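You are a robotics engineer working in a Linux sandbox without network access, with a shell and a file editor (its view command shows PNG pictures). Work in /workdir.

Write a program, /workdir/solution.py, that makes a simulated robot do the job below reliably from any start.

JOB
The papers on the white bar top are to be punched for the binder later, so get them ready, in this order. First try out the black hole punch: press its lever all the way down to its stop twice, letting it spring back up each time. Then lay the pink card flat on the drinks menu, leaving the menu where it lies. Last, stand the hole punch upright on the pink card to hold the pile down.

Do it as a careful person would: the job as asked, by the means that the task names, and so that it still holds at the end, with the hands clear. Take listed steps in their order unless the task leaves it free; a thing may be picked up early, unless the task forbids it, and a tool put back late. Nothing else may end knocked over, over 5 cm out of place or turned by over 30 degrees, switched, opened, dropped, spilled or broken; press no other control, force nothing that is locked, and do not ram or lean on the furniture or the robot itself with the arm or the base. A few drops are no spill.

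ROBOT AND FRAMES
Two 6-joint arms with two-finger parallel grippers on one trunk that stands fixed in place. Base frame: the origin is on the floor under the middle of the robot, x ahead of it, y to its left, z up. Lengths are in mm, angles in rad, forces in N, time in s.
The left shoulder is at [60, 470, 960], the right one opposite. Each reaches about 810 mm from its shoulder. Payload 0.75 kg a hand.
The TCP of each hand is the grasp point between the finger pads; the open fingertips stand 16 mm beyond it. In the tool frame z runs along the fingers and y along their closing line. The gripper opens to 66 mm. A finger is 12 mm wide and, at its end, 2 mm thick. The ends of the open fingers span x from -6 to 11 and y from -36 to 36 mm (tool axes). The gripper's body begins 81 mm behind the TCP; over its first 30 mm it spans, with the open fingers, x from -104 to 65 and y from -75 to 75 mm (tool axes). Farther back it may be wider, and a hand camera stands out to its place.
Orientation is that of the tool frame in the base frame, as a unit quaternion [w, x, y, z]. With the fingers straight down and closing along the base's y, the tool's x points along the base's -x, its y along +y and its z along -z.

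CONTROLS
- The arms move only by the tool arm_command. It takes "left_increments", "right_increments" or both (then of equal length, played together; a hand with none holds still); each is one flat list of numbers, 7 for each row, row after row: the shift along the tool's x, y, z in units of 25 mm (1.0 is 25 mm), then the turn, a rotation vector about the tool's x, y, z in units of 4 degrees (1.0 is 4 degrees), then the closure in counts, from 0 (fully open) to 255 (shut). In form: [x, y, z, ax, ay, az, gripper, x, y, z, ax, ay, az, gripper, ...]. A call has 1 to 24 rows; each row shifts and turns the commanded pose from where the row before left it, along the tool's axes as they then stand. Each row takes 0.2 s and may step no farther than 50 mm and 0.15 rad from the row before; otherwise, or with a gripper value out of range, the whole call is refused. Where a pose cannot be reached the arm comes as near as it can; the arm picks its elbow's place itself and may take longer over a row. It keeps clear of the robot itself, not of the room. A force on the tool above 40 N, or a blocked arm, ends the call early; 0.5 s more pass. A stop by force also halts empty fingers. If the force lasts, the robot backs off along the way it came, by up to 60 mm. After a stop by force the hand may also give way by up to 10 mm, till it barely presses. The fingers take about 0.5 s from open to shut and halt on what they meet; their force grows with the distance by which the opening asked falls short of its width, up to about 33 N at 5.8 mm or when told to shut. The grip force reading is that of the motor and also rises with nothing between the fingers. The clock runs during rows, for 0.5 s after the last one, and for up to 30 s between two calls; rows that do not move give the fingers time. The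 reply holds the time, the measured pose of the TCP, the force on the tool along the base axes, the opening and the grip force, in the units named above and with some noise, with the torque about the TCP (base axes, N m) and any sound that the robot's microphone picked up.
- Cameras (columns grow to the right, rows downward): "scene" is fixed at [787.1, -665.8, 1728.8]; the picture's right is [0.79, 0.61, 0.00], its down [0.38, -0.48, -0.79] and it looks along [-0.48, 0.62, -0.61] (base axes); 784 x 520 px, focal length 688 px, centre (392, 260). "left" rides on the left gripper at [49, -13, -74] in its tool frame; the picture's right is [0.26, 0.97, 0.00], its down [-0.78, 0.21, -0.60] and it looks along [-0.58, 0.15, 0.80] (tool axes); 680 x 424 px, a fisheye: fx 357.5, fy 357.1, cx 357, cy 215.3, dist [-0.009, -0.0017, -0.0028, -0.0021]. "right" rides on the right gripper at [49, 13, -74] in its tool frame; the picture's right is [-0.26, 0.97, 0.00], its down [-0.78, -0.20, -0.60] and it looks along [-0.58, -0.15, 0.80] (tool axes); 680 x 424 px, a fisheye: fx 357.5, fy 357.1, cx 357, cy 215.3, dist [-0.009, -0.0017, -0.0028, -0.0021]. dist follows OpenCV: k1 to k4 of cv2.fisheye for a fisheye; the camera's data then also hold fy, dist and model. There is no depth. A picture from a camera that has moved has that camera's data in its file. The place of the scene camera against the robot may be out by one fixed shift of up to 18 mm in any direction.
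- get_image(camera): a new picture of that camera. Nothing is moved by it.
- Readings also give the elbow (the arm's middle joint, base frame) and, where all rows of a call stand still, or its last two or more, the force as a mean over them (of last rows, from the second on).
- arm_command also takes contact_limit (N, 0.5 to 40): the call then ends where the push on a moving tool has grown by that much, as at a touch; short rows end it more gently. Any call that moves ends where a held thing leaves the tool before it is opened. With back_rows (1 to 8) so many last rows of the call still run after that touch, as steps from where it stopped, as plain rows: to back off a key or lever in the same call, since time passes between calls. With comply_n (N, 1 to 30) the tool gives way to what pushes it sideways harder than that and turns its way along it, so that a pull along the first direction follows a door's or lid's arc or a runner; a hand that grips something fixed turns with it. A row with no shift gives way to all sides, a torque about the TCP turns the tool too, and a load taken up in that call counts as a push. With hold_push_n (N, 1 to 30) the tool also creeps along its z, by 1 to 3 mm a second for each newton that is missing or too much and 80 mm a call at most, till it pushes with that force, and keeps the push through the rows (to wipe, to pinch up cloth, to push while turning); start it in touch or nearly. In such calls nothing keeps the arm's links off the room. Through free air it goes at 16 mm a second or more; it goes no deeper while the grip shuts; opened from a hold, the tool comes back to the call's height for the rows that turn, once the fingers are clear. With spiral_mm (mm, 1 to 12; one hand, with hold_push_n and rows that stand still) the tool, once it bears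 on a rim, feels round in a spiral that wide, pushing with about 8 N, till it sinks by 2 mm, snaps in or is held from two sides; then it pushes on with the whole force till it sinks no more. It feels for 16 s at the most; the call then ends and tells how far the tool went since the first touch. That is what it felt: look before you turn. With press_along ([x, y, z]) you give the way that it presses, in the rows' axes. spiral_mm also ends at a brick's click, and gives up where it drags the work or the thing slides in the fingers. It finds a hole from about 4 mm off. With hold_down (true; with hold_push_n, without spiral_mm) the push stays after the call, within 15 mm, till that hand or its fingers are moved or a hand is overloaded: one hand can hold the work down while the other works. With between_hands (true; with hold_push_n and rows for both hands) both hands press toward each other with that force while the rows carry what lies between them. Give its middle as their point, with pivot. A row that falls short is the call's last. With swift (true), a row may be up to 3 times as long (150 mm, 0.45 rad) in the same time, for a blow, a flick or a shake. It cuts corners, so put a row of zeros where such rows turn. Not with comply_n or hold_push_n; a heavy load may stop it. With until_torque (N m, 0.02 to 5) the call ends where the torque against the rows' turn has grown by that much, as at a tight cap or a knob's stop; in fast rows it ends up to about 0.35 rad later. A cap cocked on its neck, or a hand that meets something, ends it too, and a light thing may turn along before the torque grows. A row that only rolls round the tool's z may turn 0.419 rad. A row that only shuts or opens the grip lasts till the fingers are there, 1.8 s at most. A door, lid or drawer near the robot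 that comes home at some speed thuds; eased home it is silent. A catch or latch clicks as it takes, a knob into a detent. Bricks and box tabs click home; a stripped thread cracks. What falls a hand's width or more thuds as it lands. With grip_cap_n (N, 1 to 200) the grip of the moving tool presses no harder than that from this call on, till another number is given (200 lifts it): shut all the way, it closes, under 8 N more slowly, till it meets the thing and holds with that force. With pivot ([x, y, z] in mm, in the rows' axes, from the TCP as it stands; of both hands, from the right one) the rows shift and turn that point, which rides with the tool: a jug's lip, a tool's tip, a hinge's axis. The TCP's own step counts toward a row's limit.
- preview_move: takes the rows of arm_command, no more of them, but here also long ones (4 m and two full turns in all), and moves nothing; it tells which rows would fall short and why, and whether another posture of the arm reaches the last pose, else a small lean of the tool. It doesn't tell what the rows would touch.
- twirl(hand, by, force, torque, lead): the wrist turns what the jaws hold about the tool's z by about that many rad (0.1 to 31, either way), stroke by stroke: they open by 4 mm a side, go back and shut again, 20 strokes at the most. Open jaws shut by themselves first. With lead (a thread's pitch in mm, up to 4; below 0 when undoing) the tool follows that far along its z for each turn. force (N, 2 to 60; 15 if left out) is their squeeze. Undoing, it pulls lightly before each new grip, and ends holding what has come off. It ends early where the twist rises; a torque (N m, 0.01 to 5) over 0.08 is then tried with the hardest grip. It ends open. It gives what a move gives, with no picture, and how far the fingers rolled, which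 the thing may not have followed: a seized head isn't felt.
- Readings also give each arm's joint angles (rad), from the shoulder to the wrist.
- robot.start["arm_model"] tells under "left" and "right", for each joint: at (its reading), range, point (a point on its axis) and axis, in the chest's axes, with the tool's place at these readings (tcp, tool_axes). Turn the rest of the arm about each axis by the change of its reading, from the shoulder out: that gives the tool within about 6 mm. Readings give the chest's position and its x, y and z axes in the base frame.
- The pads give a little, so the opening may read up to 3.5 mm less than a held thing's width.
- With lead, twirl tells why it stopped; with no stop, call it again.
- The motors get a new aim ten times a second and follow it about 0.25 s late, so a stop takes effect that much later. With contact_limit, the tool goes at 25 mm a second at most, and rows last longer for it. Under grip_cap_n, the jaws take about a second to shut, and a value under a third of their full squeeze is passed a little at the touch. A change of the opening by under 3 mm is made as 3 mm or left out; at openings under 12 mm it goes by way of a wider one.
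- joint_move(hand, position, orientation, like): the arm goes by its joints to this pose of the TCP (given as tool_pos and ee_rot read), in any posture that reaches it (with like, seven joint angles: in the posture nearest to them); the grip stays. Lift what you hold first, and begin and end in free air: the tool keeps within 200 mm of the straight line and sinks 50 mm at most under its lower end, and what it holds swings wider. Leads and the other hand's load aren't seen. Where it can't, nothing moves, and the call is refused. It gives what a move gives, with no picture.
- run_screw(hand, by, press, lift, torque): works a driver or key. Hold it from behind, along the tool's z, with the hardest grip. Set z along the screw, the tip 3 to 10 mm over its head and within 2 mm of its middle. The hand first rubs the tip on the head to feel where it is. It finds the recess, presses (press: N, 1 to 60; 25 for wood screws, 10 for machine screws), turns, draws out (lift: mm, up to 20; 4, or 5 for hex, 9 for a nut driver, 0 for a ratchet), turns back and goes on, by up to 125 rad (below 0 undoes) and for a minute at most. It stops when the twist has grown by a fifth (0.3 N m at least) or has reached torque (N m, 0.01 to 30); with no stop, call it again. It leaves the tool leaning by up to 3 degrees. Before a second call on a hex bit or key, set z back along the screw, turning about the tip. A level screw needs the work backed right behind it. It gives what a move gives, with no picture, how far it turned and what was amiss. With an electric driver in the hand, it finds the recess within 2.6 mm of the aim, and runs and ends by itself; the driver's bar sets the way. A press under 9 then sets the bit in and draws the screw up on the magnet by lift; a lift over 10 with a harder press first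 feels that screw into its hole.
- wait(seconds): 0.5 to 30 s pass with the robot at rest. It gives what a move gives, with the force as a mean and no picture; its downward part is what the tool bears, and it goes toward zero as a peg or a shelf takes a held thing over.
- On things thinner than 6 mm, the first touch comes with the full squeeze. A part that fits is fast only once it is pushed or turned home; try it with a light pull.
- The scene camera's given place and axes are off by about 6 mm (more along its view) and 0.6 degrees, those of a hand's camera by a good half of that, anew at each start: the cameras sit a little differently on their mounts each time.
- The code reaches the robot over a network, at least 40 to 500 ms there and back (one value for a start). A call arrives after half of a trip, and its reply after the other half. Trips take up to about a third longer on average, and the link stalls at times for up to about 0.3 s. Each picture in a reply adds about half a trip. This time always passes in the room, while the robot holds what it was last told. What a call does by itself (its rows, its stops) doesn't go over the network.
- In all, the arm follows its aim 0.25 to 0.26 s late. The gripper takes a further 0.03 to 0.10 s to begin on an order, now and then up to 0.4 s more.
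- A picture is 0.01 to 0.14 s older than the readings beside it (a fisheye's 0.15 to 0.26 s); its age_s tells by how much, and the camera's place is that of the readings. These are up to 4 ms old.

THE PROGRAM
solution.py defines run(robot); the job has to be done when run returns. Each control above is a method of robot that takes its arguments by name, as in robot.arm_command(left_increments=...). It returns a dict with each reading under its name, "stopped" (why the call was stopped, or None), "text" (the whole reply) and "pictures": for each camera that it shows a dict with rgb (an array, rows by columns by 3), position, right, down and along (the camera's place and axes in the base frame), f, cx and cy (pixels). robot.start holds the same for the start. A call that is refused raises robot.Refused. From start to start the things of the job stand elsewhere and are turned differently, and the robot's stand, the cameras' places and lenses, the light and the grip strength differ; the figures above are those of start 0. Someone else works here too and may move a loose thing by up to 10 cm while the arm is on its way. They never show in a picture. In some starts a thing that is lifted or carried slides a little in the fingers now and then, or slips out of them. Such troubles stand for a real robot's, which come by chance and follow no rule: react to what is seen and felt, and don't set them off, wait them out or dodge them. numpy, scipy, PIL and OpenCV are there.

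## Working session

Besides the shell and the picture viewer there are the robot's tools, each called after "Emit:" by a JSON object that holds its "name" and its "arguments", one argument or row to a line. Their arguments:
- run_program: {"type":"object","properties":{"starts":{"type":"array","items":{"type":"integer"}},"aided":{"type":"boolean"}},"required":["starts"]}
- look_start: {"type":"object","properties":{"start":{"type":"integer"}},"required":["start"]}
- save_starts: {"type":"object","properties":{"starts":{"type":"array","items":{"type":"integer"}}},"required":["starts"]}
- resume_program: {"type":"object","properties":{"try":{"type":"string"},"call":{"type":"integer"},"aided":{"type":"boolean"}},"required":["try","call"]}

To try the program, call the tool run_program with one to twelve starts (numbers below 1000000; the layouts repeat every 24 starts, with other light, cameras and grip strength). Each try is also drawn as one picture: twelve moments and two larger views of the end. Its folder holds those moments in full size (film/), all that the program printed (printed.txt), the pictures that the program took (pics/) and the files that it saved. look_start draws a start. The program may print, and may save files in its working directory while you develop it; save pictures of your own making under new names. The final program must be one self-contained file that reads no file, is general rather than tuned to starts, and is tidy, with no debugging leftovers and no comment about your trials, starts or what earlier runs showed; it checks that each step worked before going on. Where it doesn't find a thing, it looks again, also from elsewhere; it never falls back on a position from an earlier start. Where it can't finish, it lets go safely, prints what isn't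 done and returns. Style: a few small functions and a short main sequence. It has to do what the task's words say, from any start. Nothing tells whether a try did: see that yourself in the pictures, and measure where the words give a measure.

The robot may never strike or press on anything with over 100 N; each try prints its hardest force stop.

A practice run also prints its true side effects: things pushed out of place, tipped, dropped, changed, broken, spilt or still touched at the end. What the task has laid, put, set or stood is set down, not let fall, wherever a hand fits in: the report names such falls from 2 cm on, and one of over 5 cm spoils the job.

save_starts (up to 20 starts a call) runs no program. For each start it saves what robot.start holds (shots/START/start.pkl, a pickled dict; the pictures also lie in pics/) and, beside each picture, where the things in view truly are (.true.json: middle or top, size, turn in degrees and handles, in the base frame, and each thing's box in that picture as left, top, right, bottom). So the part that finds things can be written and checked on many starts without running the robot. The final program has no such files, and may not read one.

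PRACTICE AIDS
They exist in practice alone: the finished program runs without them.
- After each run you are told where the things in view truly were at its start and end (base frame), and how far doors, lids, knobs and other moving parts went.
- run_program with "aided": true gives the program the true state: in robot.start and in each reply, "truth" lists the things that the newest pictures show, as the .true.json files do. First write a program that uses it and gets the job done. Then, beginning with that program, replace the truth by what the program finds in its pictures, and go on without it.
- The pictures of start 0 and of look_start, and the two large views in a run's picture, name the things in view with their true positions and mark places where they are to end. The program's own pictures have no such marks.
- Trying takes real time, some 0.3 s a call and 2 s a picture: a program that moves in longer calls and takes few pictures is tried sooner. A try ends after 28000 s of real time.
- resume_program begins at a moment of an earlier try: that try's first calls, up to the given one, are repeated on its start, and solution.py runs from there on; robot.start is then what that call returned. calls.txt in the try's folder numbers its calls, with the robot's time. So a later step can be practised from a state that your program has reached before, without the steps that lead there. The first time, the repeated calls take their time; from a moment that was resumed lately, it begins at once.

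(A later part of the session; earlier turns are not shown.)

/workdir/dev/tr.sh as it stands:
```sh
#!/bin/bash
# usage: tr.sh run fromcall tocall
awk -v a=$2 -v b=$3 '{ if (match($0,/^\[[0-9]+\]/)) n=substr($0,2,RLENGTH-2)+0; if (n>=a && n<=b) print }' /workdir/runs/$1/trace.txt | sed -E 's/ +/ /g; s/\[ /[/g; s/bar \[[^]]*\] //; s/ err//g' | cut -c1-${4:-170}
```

Emit:
{"name": "run_program", "arguments": {
  "starts": [0,5,7,9,10,18],
  "aided": true
}}

```text
start 0: the program ran to its end; ended at 258 s after 125 calls; force stops 0; side effects: none; picture: runs/010_start0/film.png
truly, at the start (base frame, mm): hole punch lever middle [518.0, 134.0, 1093.0], turned to -0.0 degrees (shut 0.0, open 16.0); booking card middle [457.0, -283.0, 1036.0], turned -68.0 degrees; laminated drinks menu middle [512.0, -102.0, 1036.0], turned 89.0 degrees; hole punch middle [527.0, 128.0, 1054.0], turned -122.0 degrees; tall glass middle [735.0, -510.0, 1110.0], turned 180.0 degrees
truly, at the end (base frame, mm): hole punch lever middle [525.0, -92.0, 1096.0], turned to -0.0 degrees (shut 0.0, open 16.0); booking card middle [529.0, -95.0, 1037.0], turned -38.0 degrees; laminated drinks menu middle [511.0, -102.0, 1035.0], turned 89.0 degrees; hole punch middle [532.0, -100.0, 1057.0], turned -140.0 degrees
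truly, parts that move: hole punch lever turns from 0 (shut) to 16 (open) degrees: -0 at the start, -0 to 16 on the way, -0 at the end
All done.

start 5: the program ran to its end; ended at 306 s after 140 calls; force stops 0; side effects: none; picture: runs/010_start5/film.png
truly, at the start (base frame, mm): hole punch lever middle [467.0, 288.0, 1093.0], turned to -0.0 degrees (shut 0.0, open 16.0); booking card middle [419.0, -277.0, 1036.0], turned 109.0 degrees; laminated drinks menu middle [432.0, 21.0, 1036.0], turned -80.0 degrees; hole punch middle [460.0, 296.0, 1054.0], turned 40.0 degrees; tall glass middle [690.0, -411.0, 1110.0], turned 180.0 degrees
truly, at the end (base frame, mm): hole punch lever middle [419.0, 14.0, 1096.0], turned to -0.0 degrees (shut 0.0, open 16.0); booking card middle [430.0, 20.0, 1037.0], turned 159.0 degrees; laminated drinks menu middle [432.0, 20.0, 1035.0], turned -80.0 degrees; hole punch middle [426.0, 22.0, 1057.0], turned -41.0 degrees; tall glass middle [690.0, -411.0, 1110.0], turned 180.0 degrees
truly, parts that move: hole punch lever turns from 0 (shut) to 16 (open) degrees: -0 at the start, -0 to 16 on the way, -0 at the end
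All done.

start 7: the program ran to its end; ended at 289 s after 139 calls; force stops 0; side effects: none; picture: runs/010_start7/film.png
truly, at the start (base frame, mm): hole punch lever middle [514.0, 20.0, 1093.0], turned to -0.0 degrees (shut 0.0, open 16.0); booking card middle [463.0, -351.0, 1036.0], turned -135.0 degrees; laminated drinks menu middle [450.0, -176.0, 1036.0], turned -95.0 degrees; hole punch middle [511.0, 30.0, 1054.0], turned 14.0 degrees; tall glass middle [690.0, -586.0, 1110.0], turned 180.0 degrees
truly, at the end (base frame, mm): hole punch lever middle [442.0, -195.0, 1096.0], turned to -0.0 degrees (shut 0.0, open 16.0); booking card middle [438.0, -185.0, 1037.0], turned -150.0 degrees; laminated drinks menu middle [450.0, -176.0, 1035.0], turned -95.0 degrees; hole punch middle [439.0, -185.0, 1057.0], turned 20.0 degrees; tall glass middle [690.0, -586.0, 1110.0], turned 180.0 degrees
truly, parts that move: hole punch lever turns from 0 (shut) to 16 (open) degrees: -0 at the start, -0 to 16 on the way, -0 at the end
All done.

start 9: the program ran to its end; ended at 308 s after 149 calls; force stops 0; side effects: none; picture: runs/010_start9/film.png
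truly, at the start (base frame, mm): hole punch lever middle [596.0, 161.0, 1093.0], turned to -0.0 degrees (shut 0.0, open 16.0); booking card middle [448.0, -314.0, 1036.0], turned -30.0 degrees; laminated drinks menu middle [506.0, -100.0, 1036.0], turned 168.0 degrees; hole punch middle [586.0, 164.0, 1054.0], turned 74.0 degrees; tall glass middle [690.0, -417.0, 1110.0], turned 180.0 degrees
truly, at the end (base frame, mm): hole punch lever middle [612.0, 63.0, 1093.0], turned to -0.0 degrees (shut 0.0, open 16.0); booking card middle [512.0, -89.0, 1037.0], turned -12.0 degrees; laminated drinks menu middle [506.0, -100.0, 1036.0], turned 168.0 degrees; hole punch middle [613.0, 74.0, 1054.0], turned -4.0 degrees; tall glass middle [690.0, -417.0, 1110.0], turned 180.0 degrees
truly, parts that move: hole punch lever turns from 0 (shut) to 16 (open) degrees: -0 at the start, -0 to 16 on the way, -0 at the end
Trying to stand the punch on the card: no way to get at the punch.
Trying to stand the punch on the card: no way to get at the punch.
Trying to stand the punch on the card: no way to get at the punch.
Trying to stand the punch on the card: no way to get at the punch.
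Trying to stand the punch on the card: no way to get at the punch.
Trying to stand the punch on the card: no way to get at the punch.
Trying to stand the punch on the card: no way to get at the punch.
Not done: stand the punch on the card.

start 10: the program ran to its end; ended at 322 s after 134 calls; force stops 1, the hardest at 40 N; side effects: none; picture: runs/010_start10/film.png
truly, at the start (base frame, mm): hole punch lever middle [533.0, 199.0, 1093.0], turned to -0.0 degrees (shut 0.0, open 16.0); booking card middle [513.0, -340.0, 1036.0], turned 117.0 degrees; laminated drinks menu middle [557.0, -125.0, 1036.0], turned 91.0 degrees; hole punch middle [533.0, 209.0, 1054.0], turned -2.0 degrees
truly, at the end (base frame, mm): hole punch lever middle [551.0, -118.0, 1096.0], turned to -0.0 degrees (shut 0.0, open 16.0); booking card middle [565.0, -129.0, 1037.0], turned 150.0 degrees; laminated drinks menu middle [547.0, -127.0, 1035.0], turned 91.0 degrees; hole punch middle [562.0, -119.0, 1057.0], turned -97.0 degrees
truly, parts that move: hole punch lever turns from 0 (shut) to 16 (open) degrees: -0 at the start, -0 to 16 on the way, -0 at the end
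   !! stopped 119 stopped in row 3 (left hand): the force on the tool passed its limit at 40 N (the readings are from after the stop); the commanded pose is now the measured one | time_s: 279.4 left_tool_pos: [539.1, -87.6, 1118.0
Trying to stand the punch on the card: the left arm was held up (stopped in row 3 (left hand): the force on the tool passed its limit at 40 N (the readings are from after the stop); the commanded pose is now the measured one).
All done.

start 18: the program ran to its end; ended at 339 s after 150 calls; force stops 0; side effects: none; picture: runs/010_start18/film.png
truly, at the start (base frame, mm): hole punch lever middle [429.0, 247.0, 1093.0], turned to -0.0 degrees (shut 0.0, open 16.0); booking card middle [516.0, -125.0, 1036.0], turned -140.0 degrees; laminated drinks menu middle [582.0, 83.0, 1036.0], turned -103.0 degrees; hole punch middle [436.0, 255.0, 1054.0], turned -44.0 degrees
truly, at the end (base frame, mm): hole punch lever middle [561.0, 79.0, 1096.0], turned to -0.0 degrees (shut 0.0, open 16.0); booking card middle [568.0, 79.0, 1037.0], turned -103.0 degrees; laminated drinks menu middle [580.0, 79.0, 1035.0], turned -103.0 degrees; hole punch middle [572.0, 80.0, 1057.0], turned -85.0 degrees
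truly, parts that move: hole punch lever turns from 0 (shut) to 16 (open) degrees: -0 at the start, -0 to 16 on the way, -0 at the end
Trying to press the punch's lever twice: the lever was not seen to spring back.
Trying to press the punch's lever twice: the lever was not seen to spring back.
All done.
```

```bash
cd /workdir; grep -n "==\|Trying" runs/010_start9/trace.txt | cut -c1-100; dev/tr.sh 010_start9 88 149 190
```

```text
1:== survey t=2 call 2
21:== press_lever t=65 call 25
51:== press_lever t=88 call 45
81:== slide_card t=108 call 64
91:== slide_card t=131 call 74
103:== take t=164 call 89
108:== carry t=173 call 94
117:== turn_punch t=194 call 104
127:== turn_punch t=234 call 118
135:== turn_punch t=262 call 128
144:== turn_punch t=293 call 141
145:Trying to stand the punch on the card: no way to get at the punch.
146:== let_go t=293 call 141
149:== turn_punch t=300 call 143
150:Trying to stand the punch on the card: no way to get at the punch.
151:== let_go t=300 call 143
153:== turn_punch t=300 call 144
154:Trying to stand the punch on the card: no way to get at the punch.
155:== let_go t=300 call 144
157:== turn_punch t=300 call 145
158:Trying to stand the punch on the card: no way to get at the punch.
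159:== let_go t=300 call 145
161:== turn_punch t=300 call 146
162:Trying to stand the punch on the card: no way to get at the punch.
163:== let_go t=300 call 146
165:== turn_punch t=300 call 147
166:Trying to stand the punch on the card: no way to get at the punch.
167:== let_go t=300 call 147
169:== turn_punch t=300 call 148
170:Trying to stand the punch on the card: no way to get at the punch.
171:== let_go t=300 call 148
[88] t=164 see r punch [4. 1.7 0.4] card [2.2 2.8 -0.8] menu [3.8 2.5 -0.7] lev 1038.8
[89] t=164 see s cemp punch [3.9 1.5 0.5] card [2.7 3.7 -0.7] menu [3.7 2.3 -0.7] lev 1038.9
== take t=164 call 89
[90] t=166 line r tip [300.2 -311.7 1.3] miss [0.2 1.7 0.6] dq [0.1 -0. -0.6 0.6 -0.2 -0.5] F [-4.6, -9.8, 0.7] w 35.9 0.2
[92] t=168 line r tip [329.4 -313.4 0.1] miss [-0.7 -0. -0.6] dq [0.2 0.2 0.1 0.2 0.3 0.3] F [-5.6, -8.3, 1.7] w 35.9 0.1
[93] t=169 grip r tip [330.1 -313.6 0.3] miss [0. -0.2 -0.4] dq [0.1 0.2 -0.1 0.3 0.2 0.3] F [-2.8, -8.4, 0.6] w 1.1 32.8
[94] t=173 line r tip [340.1 -315.2 58.3] miss [-0.1 -1.9 -2. ] dq [0. 0. 0.5 -0.5 0.3 0.5] F [-1.4, 2.5, -6.7] w 1.1 33.5
== carry t=173 call 94
[96] t=180 line r tip [481. -98.8 56.9] miss [0.5 -2.4 -4.4] dq [0. 0.2 0.5 -0.9 0.5 0.9] F [-10.1, -10.8, -3.4] w 1.1 32.9
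[98] t=180 see s emp punch [4. 1.5 0.5] card [-143.3 -226.3 -15.7] menu [3.7 2.4 -0.7] lev 1038.9
[99] t=182 line r tip [481.3 -96.6 47.7] miss [0.8 -0.2 -1.6] dq [-0.1 0.2 -0.1 0.2 0.1 -0.2] F [-1.7, 3.2, 4.6] w 1.1 33.2
[100] t=184 grip r tip [481.1 -96.2 46.2] miss [0.7 0.2 -3.1] dq [-0.2 0.2 0. 0.6 -0.3 -0.2] F [-1.4, 1.7, 3.1] w 24.1 0.0
[101] t=186 line r tip [466.3 -100. 17.7] miss [0.2 1. 0.1] dq [0. -0.1 0.2 0. -0.5 -0.1] F [-12.4, -13.2, -7.3] w 44.0 0.1
[102] t=190 line r tip [438. -108.6 77.9] miss [-0.6 1.5 0.3] dq [-0. 0.1 -0.3 0.5 0. -0.5] F [-9.1, -14.2, -9.0] w 44.0 0.0
[103] t=194 travel r tip [478.1 -126.9 114. ] miss [-0.1 0.8 -0.7] dq [0.2 0.3 -0.3 -0.2 0.3 0.3] F [-8.5, -8.0, -4.0] w 64.4 0.0
[104] t=194 see r cemp punch [4. 1.7 0.4] card [4.2 2.1 0.5] menu [3.9 2.6 -0.6] lev 1039.1
== turn_punch t=194 call 104
[106] t=205 travel r tip [270.4 -460.5 137.4] miss [-0.6 0.4 -0.4] dq [-0.2 -0.2 0.2 0.3 -0.1 -0.2] F [9.5, 1.4, 8.2] w 64.4 0.0
[107] t=209 travel l tip [595. 282.1 122.3] miss [-1.2 1.1 -1.1] dq [-0.1 -0.2 0.4 -0.1 0.1 -0.2] F [-19.0, 3.7, -10.7] w 0.0 25.8
[108] t=211 line l tip [595.8 281.1 59.5] miss [-0.5 0.1 -3.9] dq [0.2 0.1 0.2 -0.7 -0. 0.3] F [22.3, -1.3, 6.5] w 0.0 25.8
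[110] t=212 see l p punch [3.6 1.2 0.3] card [4.2 1.6 0.6] menu [3.9 2. -0.6] lev 1039.4
[111] t=212 see s cemp punch [3.8 1.4 0.3] card [3.9 1.7 0.5] menu [4.1 2.2 -0.5] lev 1039.6
[112] t=216 line l tip [643.2 228.9 8.8] miss [0.9 1.9 1.3] dq [-0.2 -0. -0.2 0. 0.2 -0. ] F [-20.9, 6.5, -4.9] w 0.0 25.7
[115] t=225 line l tip [585.5 183.8 59.8] miss [-1.4 -1.3 -3.2] dq [0.1 -0.1 0.7 0.6 -0.4 -1. ] F [13.7, -5.6, 1.6] w 0.0 25.2
[117] t=234 travel l tip [553.1 212.7 112.2] miss [-0.5 0.3 -2.3] dq [0. -0.1 0.5 -0. -0.2 0.2] F [5.0, -1.9, -5.0] w 65.9 0.0
[118] t=234 see l p punch [1.2 4.2 -0.5] card [4. 1.9 0.5] menu [4.2 2.5 -0.5] lev 1039.7
== turn_punch t=234 call 118
[120] t=245 travel l tip [435.9 63.2 72.5] miss [-0.9 0.9 0.9] dq [0.1 -0.4 0.5 -0.4 -0.2 0.4] F [4.5, -5.3, 1.1] w 0.0 25.6
[121] t=245 see l punch [1.2 4.2 -0.5] card [4. 1.9 0.5] menu [4.2 2.5 -0.5] lev 1039.7
[122] t=245 see s cemp punch [2.5 2.3 -0.2] card [3.5 2.3 0.6] menu [3.9 2.9 -0.4] lev 1039.8
[123] t=248 line l tip [498.4 41.2 5. ] miss [-0.6 0.5 -2.8] dq [0. -0. 0.6 -0.2 -0.3 0.6] F [-14.4, 15.9, -5.8] w 0.0 25.6
[126] t=258 line l tip [453. 156.7 69.2] miss [0.4 0.1 -2.3] dq [-0.1 0.2 -0. 0.1 0.1 -0.3] F [9.9, -10.4, 3.1] w 0.0 25.7
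[127] t=262 travel l tip [517.1 126.1 111.6] miss [-0.2 0.8 -2.5] dq [-0. -0.2 0.8 0.1 -0.6 -0.3] F [-14.4, 7.5, -7.7] w 65.9 0.1
[128] t=262 see l cp punch [-0.1 1.7 0.5] card [3. 2.4 0.6] menu [3.5 2.9 -0.4] lev 1040.1
== turn_punch t=262 call 128
[129] t=270 travel l tip [534.3 244.1 59.3] miss [-0.1 0.6 -4.1] dq [-0.1 0.1 0.6 0. -0.4 -0.3] F [15.8, -8.9, 4.8] w 0.0 26.0
[133] t=272 see l p punch [-0.3 2. 0.8] card [3.1 2.3 0.6] menu [3.5 2.9 -0.4] lev 1040.0
[134] t=272 see s cemp punch [1.7 1.5 0.3] card [3.1 1.9 0.6] menu [3.7 2.5 -0.4] lev 1040.1
[135] t=276 line l tip [600.8 212.7 8.2] miss [0.9 1.2 0.3] dq [-0.1 0.1 -0.4 -0.1 0.5 0.1] F [-16.0, 8.2, -4.2] w 0.0 25.3
[137] t=285 line l tip [594.3 167. 60.5] miss [-0.5 -0.1 -2.9] dq [0.1 0.1 0.2 -0.4 0.1 0.2] F [13.5, -7.9, 0.4] w 0.0 25.6
[139] t=293 travel l tip [557.9 177.9 110.7] miss [-0.7 0.8 -3.4] dq [-0. -0.2 0.7 -0.1 -0.2 -0.3] F [-21.3, 6.7, -11.9] w 65.9 0.0
[140] t=293 see l punch [-14.3 58.5 32.3] card [3.1 1.9 0.6] menu [3.7 2.5 -0.4] lev 1040.1
[141] t=293 see s cemp punch [3.2 1.6 0.1] card [3. 2.3 0.6] menu [3.7 2.8 -0.3] lev 1040.2
== turn_punch t=293 call 141
Trying to stand the punch on the card: no way to get at the punch.
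== let_go t=293 call 141
[142] t=300 travel l tip [266.6 464.8 133.7] miss [-2.3 -1.1 -1.3] dq [0.4 -0.6 0.7 -0.1 -0.2 0.5] F [8.7, -2.0, 9.4] w 65.9 0.0
[143] t=300 see s cemp punch [3.2 1.7 0.1] card [3. 2.3 0.6] menu [3.8 2.8 -0.3] lev 1040.2
== turn_punch t=300 call 143
Trying to stand the punch on the card: no way to get at the punch.
== let_go t=300 call 143
[144] t=300 see s cemp punch [3.3 1.7 0.1] card [3. 2.4 0.6] menu [3.9 2.9 -0.3] lev 1040.3
== turn_punch t=300 call 144
Trying to stand the punch on the card: no way to get at the punch.
== let_go t=300 call 144
[145] t=300 see s cemp punch [3.3 1.8 0.1] card [3. 2.4 0.6] menu [3.9 2.9 -0.3] lev 1040.3
== turn_punch t=300 call 145
Trying to stand the punch on the card: no way to get at the punch.
== let_go t=300 call 145
[146] t=300 see s cemp punch [3.4 1.8 0.2] card [3. 2.5 0.6] menu [4. 2.9 -0.3] lev 1040.3
== turn_punch t=300 call 146
Trying to stand the punch on the card: no way to get at the punch.
== let_go t=300 call 146
[147] t=300 see s cemp punch [3.4 1.9 0.2] card [3. 2.5 0.6] menu [4. 2.9 -0.3] lev 1040.4
== turn_punch t=300 call 147
Trying to stand the punch on the card: no way to get at the punch.
== let_go t=300 call 147
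[148] t=300 see s cemp punch [3.5 1.9 0.2] card [3. 2.5 0.6] menu [4.1 3. -0.3] lev 1040.4
== turn_punch t=300 call 148
Trying to stand the punch on the card: no way to get at the punch.
== let_go t=300 call 148
[149] t=300 see s cemp punch [3.5 2. 0.2] card [3. 2.6 0.6] menu [4.1 3. -0.3] lev 1040.4
Not done: stand the punch on the card.
```

View /workdir/runs/010_start9/film.png

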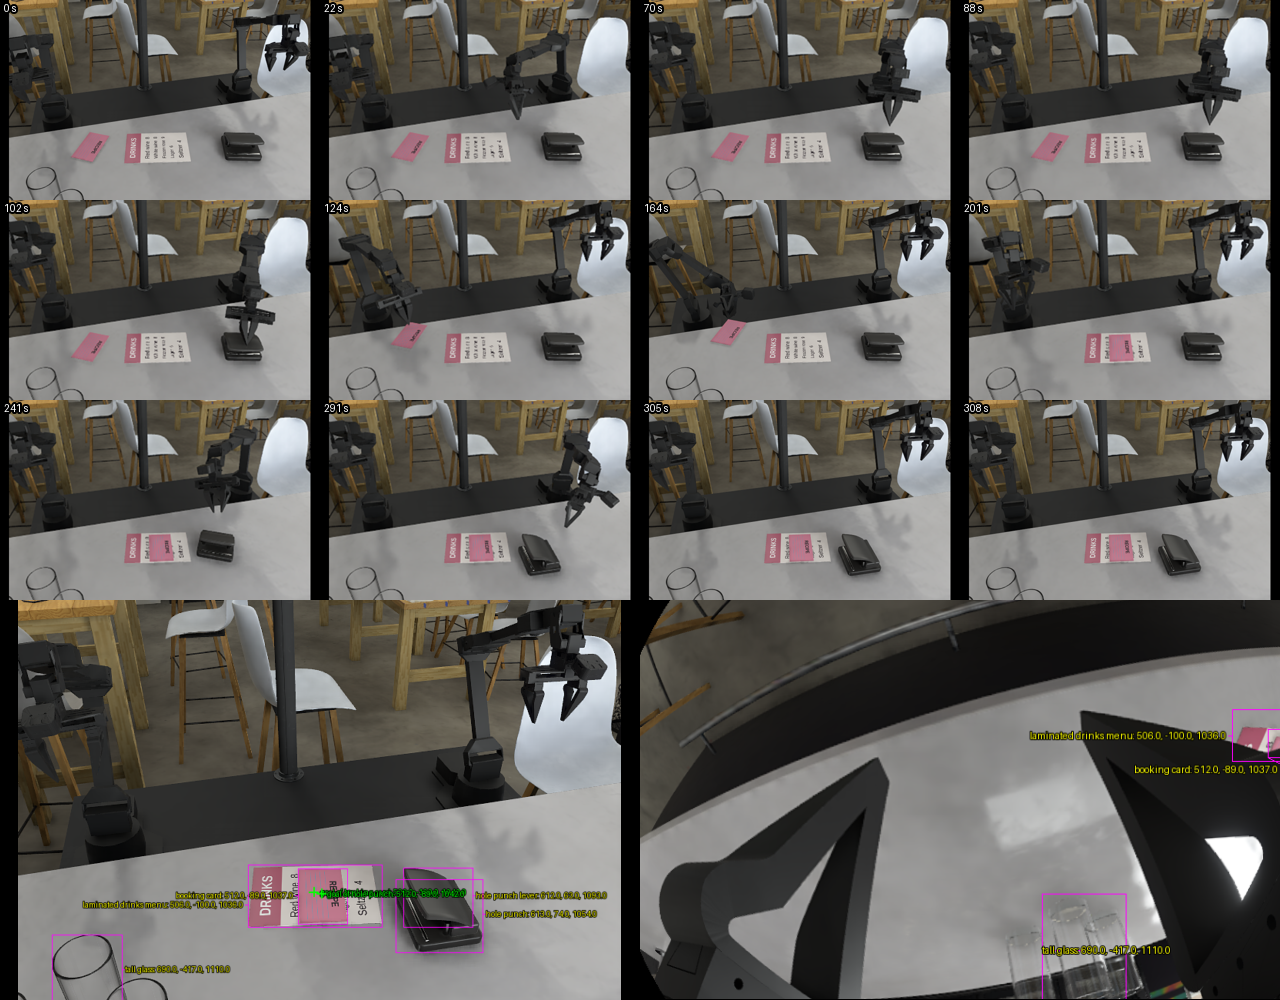

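```bash
cd /workdir; grep -n "==\|Trying" runs/010_start10/trace.txt | cut -c1-100; dev/tr.sh 010_start10 88 134 190; echo; dev/tr.sh 010_start18 22 85 150 | grep -v "line l\|push"
```

```text
1:== survey t=2 call 2
21:== press_lever t=76 call 24
45:== press_lever t=100 call 40
67:== slide_card t=121 call 55
77:== slide_card t=152 call 66
89:== take t=186 call 79
94:== carry t=200 call 85
108:== take t=249 call 103
113:== carry t=268 call 114
118:Trying to stand the punch on the card: the left arm was held up (stopped in row 3 (left hand): t
119:== let_go t=281 call 120
[89] t=209 see s emp punch [2.9 -3.7 -1. ] card [-220. -218.1 -29. ] menu [0. -2.4 -0.6] lev 1039.1
[90] t=211 line r tip [541.9 -132.3 46.9] miss [-0.6 1. -0.9] dq [0.2 0.1 0.1 -0.6 0.1 0.5] F [1.3, 1.0, 5.7] w 1.3 32.9
[91] t=214 grip r tip [542.1 -131.7 46. ] miss [-0.4 1.6 -1.9] dq [0.2 0.2 0.1 -0.7 0. 0.5] F [2.2, 2.6, 2.3] w 24.3 0.1
[92] t=216 line r tip [539.1 -134.3 17.5] miss [1.5 -0.1 -0.1] dq [-0. -0. 0.2 -0.4 -0.5 0.1] F [-16.4, -13.4, -7.8] w 44.5 0.1
[93] t=221 line r tip [508.7 -139.2 78. ] miss [-0.4 0.5 0.4] dq [0.2 0. -0.1 -0.3 0.1 0.5] F [-17.0, -16.0, -12.3] w 44.5 0.0
[94] t=226 travel r tip [514.1 -113.3 110. ] miss [-1. 1.3 -4.4] dq [0.2 0. 0.7 -0.3 -0.2 0.7] F [16.3, 19.1, 10.7] w 64.3 0.0
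[95] t=226 see r cm punch [3. -3.6 -1. ] card [0.7 -1.3 -0.4] menu [0.3 -0.8 -0.9] lev 1039.1
[98] t=241 travel r tip [265.4 -468.9 136. ] miss [-1.1 1. 0.1] dq [0.3 -0.2 0.1 0. 0.1 0. ] F [10.1, 1.8, 8.8] w 64.3 0.1
[99] t=246 travel l tip [475.3 147.9 136.5] miss [-2.4 -1.1 -2.7] dq [0.2 -0.2 0.6 0.6 0.3 0.1] F [-15.0, 26.4, -12.2] w 44.2 0.2
[100] t=248 line l tip [475.5 146.6 76.7] miss [-2.3 -2.4 -2.5] dq [0.3 0. 0.3 0.3 0. 0.1] F [15.3, -26.3, 6.3] w 44.2 0.0
[102] t=249 see l punch [3. -3.6 -1. ] card [0.7 -1.3 -0.4] menu [0.3 -0.8 -0.9] lev 1039.1
[103] t=249 see s cemp punch [3. -3.8 -1. ] card [0.1 -2.4 -0.2] menu [0. -2.3 -0.7] lev 1038.9
== take t=249 call 103
[104] t=253 line l tip [502.2 169.6 67.4] miss [-1.2 -0.6 -1.3] dq [0.1 0.2 -0.3 0.2 0.4 -0. ] F [16.3, -25.2, 5.8] w 44.2 0.1
[106] t=256 line l tip [526. 189.5 63.3] miss [0.7 0.9 3.6] dq [-0.1 -0.1 -0.6 0. 0.1 -0.5] F [15.3, -20.8, 4.1] w 44.2 0.1
[111] t=263 grip l tip [524.8 187.8 58.3] miss [-0.6 -0.7 -1.4] dq [0.1 0.1 0.1 -0. 0.1 0.2] F [-6.5, 7.9, 0.1] w 9.9 32.9
[112] t=265 line l tip [526.2 186.7 84.5] miss [0.8 -1.8 -9.2] dq [-0. 0.6 0.5 0.5 -0.2 0.6] F [-17.0, 22.9, -12.6] w 9.0 32.8
== carry t=268 call 114
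[116] t=276 line l tip [542.4 -102.1 90.1] miss [2.3 3.7 -6.1] dq [-0.1 -0.8 2.1 -1.3 -0.6 -0. ] F [-26.8, 24.7, -14.1] w 9.0 32.8
[118] t=277 see s em punch [-23. 322.2 98. ] card [0.1 -2.5 -0.2] menu [0.1 -2.3 -0.6] lev 1038.8
 !! stopped 119 stopped in row 3 (left hand): the force on the tool passed its limit at 40 N (the readings are from after the stop); the commanded pose is now the measured one | time_s: 279.
[120] t=281 line l tip [543.4 -104.9 81.6] miss [-0. 0.9 2.7] dq [-0.1 0.1 -0.8 0. 0.8 0. ] F [-17.9, 13.9, -11.6] w 9.0 33.2
Trying to stand the punch on the card: the left arm was held up (stopped in row 3 (left hand): the force on the tool passed its limit at 40 N (the readings are from after the stop); the comm
== let_go t=281 call 120
[121] t=283 line l tip [545.3 -104.7 73. ] miss [1.8 1.1 15.4] dq [-0.1 0. -2. -0.8 0.5 0.6] F [26.0, -24.0, 7.8] w 9.0 32.9
[122] t=285 grip l tip [544.6 -104.9 70.9] miss [1.2 0.9 13.4] dq [-0.1 -0.1 -1.5 -0.3 0.3 -0.1] F [24.6, -22.1, 6.2] w 43.8 0.1
[123] t=286 line l tip [544.8 -107.5 61.4] miss [1.3 -1.7 -2.2] dq [0.1 0.9 -1.5 -0.8 0.6 0.7] F [-23.5, 22.2, -7.6] w 43.8 0.0
[126] t=290 line l tip [514.5 -53.7 81.6] miss [0.2 3.4 -1.4] dq [-0.2 -0.6 1.2 0.5 -0.5 -0.7] F [20.5, -16.3, 4.3] w 43.8 0.0
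[128] t=300 travel l tip [274.3 471.6 135.7] miss [-1.2 -1. -0.2] dq [0.1 -0.2 0.2 0.2 0.1 -0.2] F [9.6, -1.8, 9.4] w 64.6 0.1
[129] t=300 see s em punch [-1.1 1.4 -4.9] card [0.1 3.5 -2.2] menu [0.1 -2.4 -0.6] lev 1038.8
[131] t=310 travel r tip [540.8 -172.1 112.2] miss [-2. 2.1 -2.8] dq [0.4 -0.2 0.8 -0.3 -0.5 0.4] F [-16.9, -9.8, -10.3] w 64.3 0.1
[132] t=310 see r mp punch [0.8 -1.4 -1.7] card [0.4 3.8 -2.1] menu [0.4 -2.1 -0.5] lev 1038.8
[134] t=322 travel r tip [266.4 -470.3 134.2] miss [-0.2 -0.4 -1.3] dq [0.1 0. 0.2 -0.2 0. -0.1] F [8.9, 1.3, 9.7] w 64.3 0.1
All done.

[22] t=57 see r em punch [-6.7 -2.2 2. ] card [-2.7 3. 0.6] menu [-4. 2.6 0.7] lev 1034.2
[24] t=67 travel r tip [273.4 -470.5 139.1] miss [0.7 0.8 1.2] dq [0.2 0.2 -0.4 0.1 0.2 -0.2] F [9.0, 1.9, 8.6] w 65.9 0.1
== press_lever t=67 call 24
[25] t=71 travel l tip [410. 232.5 130.7] miss [0.7 2. 0.7] dq [-0.2 -0. -0.1 -0.1 0.1 -0.2] F [-10.1, 8.4, -9.6] w 0.0 22.2
[27] t=72 see l punch [-6.7 -2.2 2. ] card [-2.7 3. 0.6] menu [-4. 2.6 0.7] lev 1034.2
[28] t=72 see s cm punch [-6.5 -2.4 2.1] card [-2.5 3. 0.6] menu [-3.9 2.6 0.7] lev 1034.1
[29] t=79 travel l tip [406. 267.9 166. ] miss [0.2 0.5 -0.7] dq [0.1 -0. 0.1 -0.4 -0. -0.1] F [-13.6, 1.9, -14.4] w 65.9 0.1
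[30] t=79 see l m punch [-6.7 -2.1 2.1] card [-2.7 3.3 0.6] menu [-4. 2.9 0.7] lev 1034.1
[31] t=79 see s cm punch [-6.6 -2.3 2.1] card [-2.5 3.4 0.6] menu [-3.9 2.9 0.7] lev 1034.0
[32] t=83 travel l tip [355.4 233.1 149.7] miss [-0.1 0.3 -1.1] dq [-0.1 -0. 0.2 0.1 0. 0. ] F [8.4, -5.3, 6.8] w 65.9 0.0
[33] t=83 see l m punch [-6.4 -2.4 2.1] card [-2.4 3.2 0.5] menu [-3.7 2.7 0.7] lev 1034.2
[34] t=83 see s cmp punch [-6.5 -2.4 2.1] card [-2.3 3.2 0.5] menu [-3.6 2.6 0.7] lev 1034.2
[35] t=90 travel l tip [409. 230.6 128.2] miss [-0.5 0.3 -1.8] dq [-0. 0. 0.3 0. 0.1 -0.1] F [-2.2, -0.3, 2.4] w 0.0 20.8
[36] t=90 see l punch [-6.5 -2.4 2.1] card [-2.3 3.2 0.5] menu [-3.6 2.6 0.7] lev 1034.2
[37] t=90 see s cm punch [-6.4 -2.4 2.1] card [-2.2 3.2 0.5] menu [-3.6 2.6 0.7] lev 1034.1
[47] t=104 see l punch [-6.4 -2.4 2.1] card [-2.2 3.2 0.5] menu [-3.6 2.6 0.7] lev 1034.1
[48] t=104 see s cm punch [-6.4 -2.4 2.1] card [-2.1 3.3 0.5] menu [-3.5 2.6 0.7] lev 1034.1
Trying to press the punch's lever twice: the lever was not seen to spring back.
== let_go t=104 call 48
[49] t=109 travel l tip [264.9 469.2 138.6] miss [2.5 -1.2 -0.1] dq [0.3 0.4 -0.3 0.1 -0.1 0.2] F [8.2, -0.9, 6.6] w 65.9 0.1
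[50] t=109 see s cmp punch [-6.2 -3. 2.3] card [-2. 3.3 0.4] menu [-3.5 2.6 0.7] lev 1034.1
== press_lever t=109 call 50
[51] t=114 travel l tip [409.7 229.2 129.3] miss [-0.2 -0.4 -0.7] dq [0.1 0.1 -0.1 -0.1 0.2 0.1] F [-11.3, 8.1, -9.5] w 0.0 21.9
[52] t=114 see l punch [-6.2 -3. 2.3] card [-2. 3.3 0.4] menu [-3.5 2.6 0.7] lev 1034.1
[53] t=114 see s cm punch [-6.1 -3. 2.3] card [-1.9 3.3 0.4] menu [-3.4 2.6 0.7] lev 1034.1
[54] t=120 travel l tip [408.5 267.3 166.2] miss [2.3 0.5 -0.5] dq [-0.1 0.4 -0.5 -0.2 0.2 -0.2] F [-4.5, 1.4, -2.2] w 65.5 0.1
[55] t=120 see l m punch [-6.3 -2.8 2.3] card [-2. 3.5 0.4] menu [-3.6 2.8 0.7] lev 1034.0
[56] t=120 see s cm punch [-6.3 -2.9 2.3] card [-2. 3.6 0.4] menu [-3.5 2.8 0.7] lev 1033.9
[57] t=125 travel l tip [356.7 232.7 148.9] miss [0.9 0.4 -1.9] dq [-0.1 0.1 0.2 -0.1 -0. -0.2] F [12.6, -8.5, 13.5] w 65.5 0.2
[58] t=125 see l m punch [-6.2 -2.9 2.3] card [-2. 3.5 0.4] menu [-3.5 2.8 0.7] lev 1034.0
[59] t=125 see s cmp punch [-6.6 -2.5 2.1] card [-1.9 3.6 0.4] menu [-3.5 2.8 0.7] lev 1034.0
[60] t=131 travel l tip [410.9 231.3 127.6] miss [1.5 1.1 -2.4] dq [-0.3 0.1 0.3 0.1 -0.2 -0.3] F [0.0, -2.3, 5.7] w 0.0 22.0
[62] t=132 see l punch [-6.6 -2.5 2.1] card [-1.9 3.6 0.4] menu [-3.5 2.8 0.7] lev 1034.0
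[63] t=132 see s cm punch [-6.5 -2.5 2.1] card [-1.9 3.6 0.4] menu [-3.4 2.8 0.7] lev 1034.0
[74] t=148 see l punch [-6.5 -2.5 2.1] card [-1.9 3.6 0.4] menu [-3.4 2.8 0.7] lev 1034.0
[75] t=148 see s cm punch [-6.5 -2.5 2.1] card [-1.8 3.6 0.4] menu [-3.4 2.8 0.7] lev 1034.0
Trying to press the punch's lever twice: the lever was not seen to spring back.
== let_go t=148 call 75
[76] t=153 travel l tip [263.1 466.3 139.6] miss [0.7 -4.1 1.1] dq [1.3 0.1 -0.3 -0.1 0. 1. ] F [9.2, -1.4, 8.1] w 65.9 0.0
[77] t=153 see s cmp punch [-6.3 -2.9 2.3] card [-1.8 3.6 0.4] menu [-3.4 2.8 0.7] lev 1034.0
== slide_card t=153 call 77
[78] t=158 travel r tip [521.1 -122.8 70. ] miss [-1.1 -1.5 -1.5] dq [-0.1 -0.4 0.9 0.1 -0.3 -0.3] F [-16.3, -12.1, -8.5] w 0.0 22.1
[80] t=159 see r c punch [-6.6 -3.1 2.2] card [-2.3 3.2 0.3] menu [-3.8 2.4 0.7] lev 1034.4
[81] t=159 see s cmp punch [-6.6 -3.1 2.2] card [-2.2 3.2 0.3] menu [-3.7 2.4 0.7] lev 1034.3
[82] t=163 line r tip [522.2 -120.7 8.2] miss [0.4 1. -0.9] dq [0.1 0.5 -0.9 -0.2 0.8 -0. ] F [18.4, 13.0, 6.4] w 0.0 21.7
[83] t=164 line r tip [523.1 -120. 5.5] miss [1.3 1.7 14.4] dq [0.1 -0.5 -1.4 -0.2 0.6 0.1] F [7.6, 5.9, 16.9] w 0.0 21.8
[84] t=169 line r tip [434.7 -120.3 42.4] miss [-0.3 2.3 1.2] dq [0.2 0.3 -0.6 0.1 0.3 -0. ] F [-1.1, -0.4, -7.8] w 0.0 21.9
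[85] t=174 travel r tip [408.8 -133.8 127.5] miss [0.1 -0.5 0.5] dq [-0.1 0. -0.1 0.1 0.2 -0.1] F [-14.9, -9.6, -13.7] w 65.9 0.0
```

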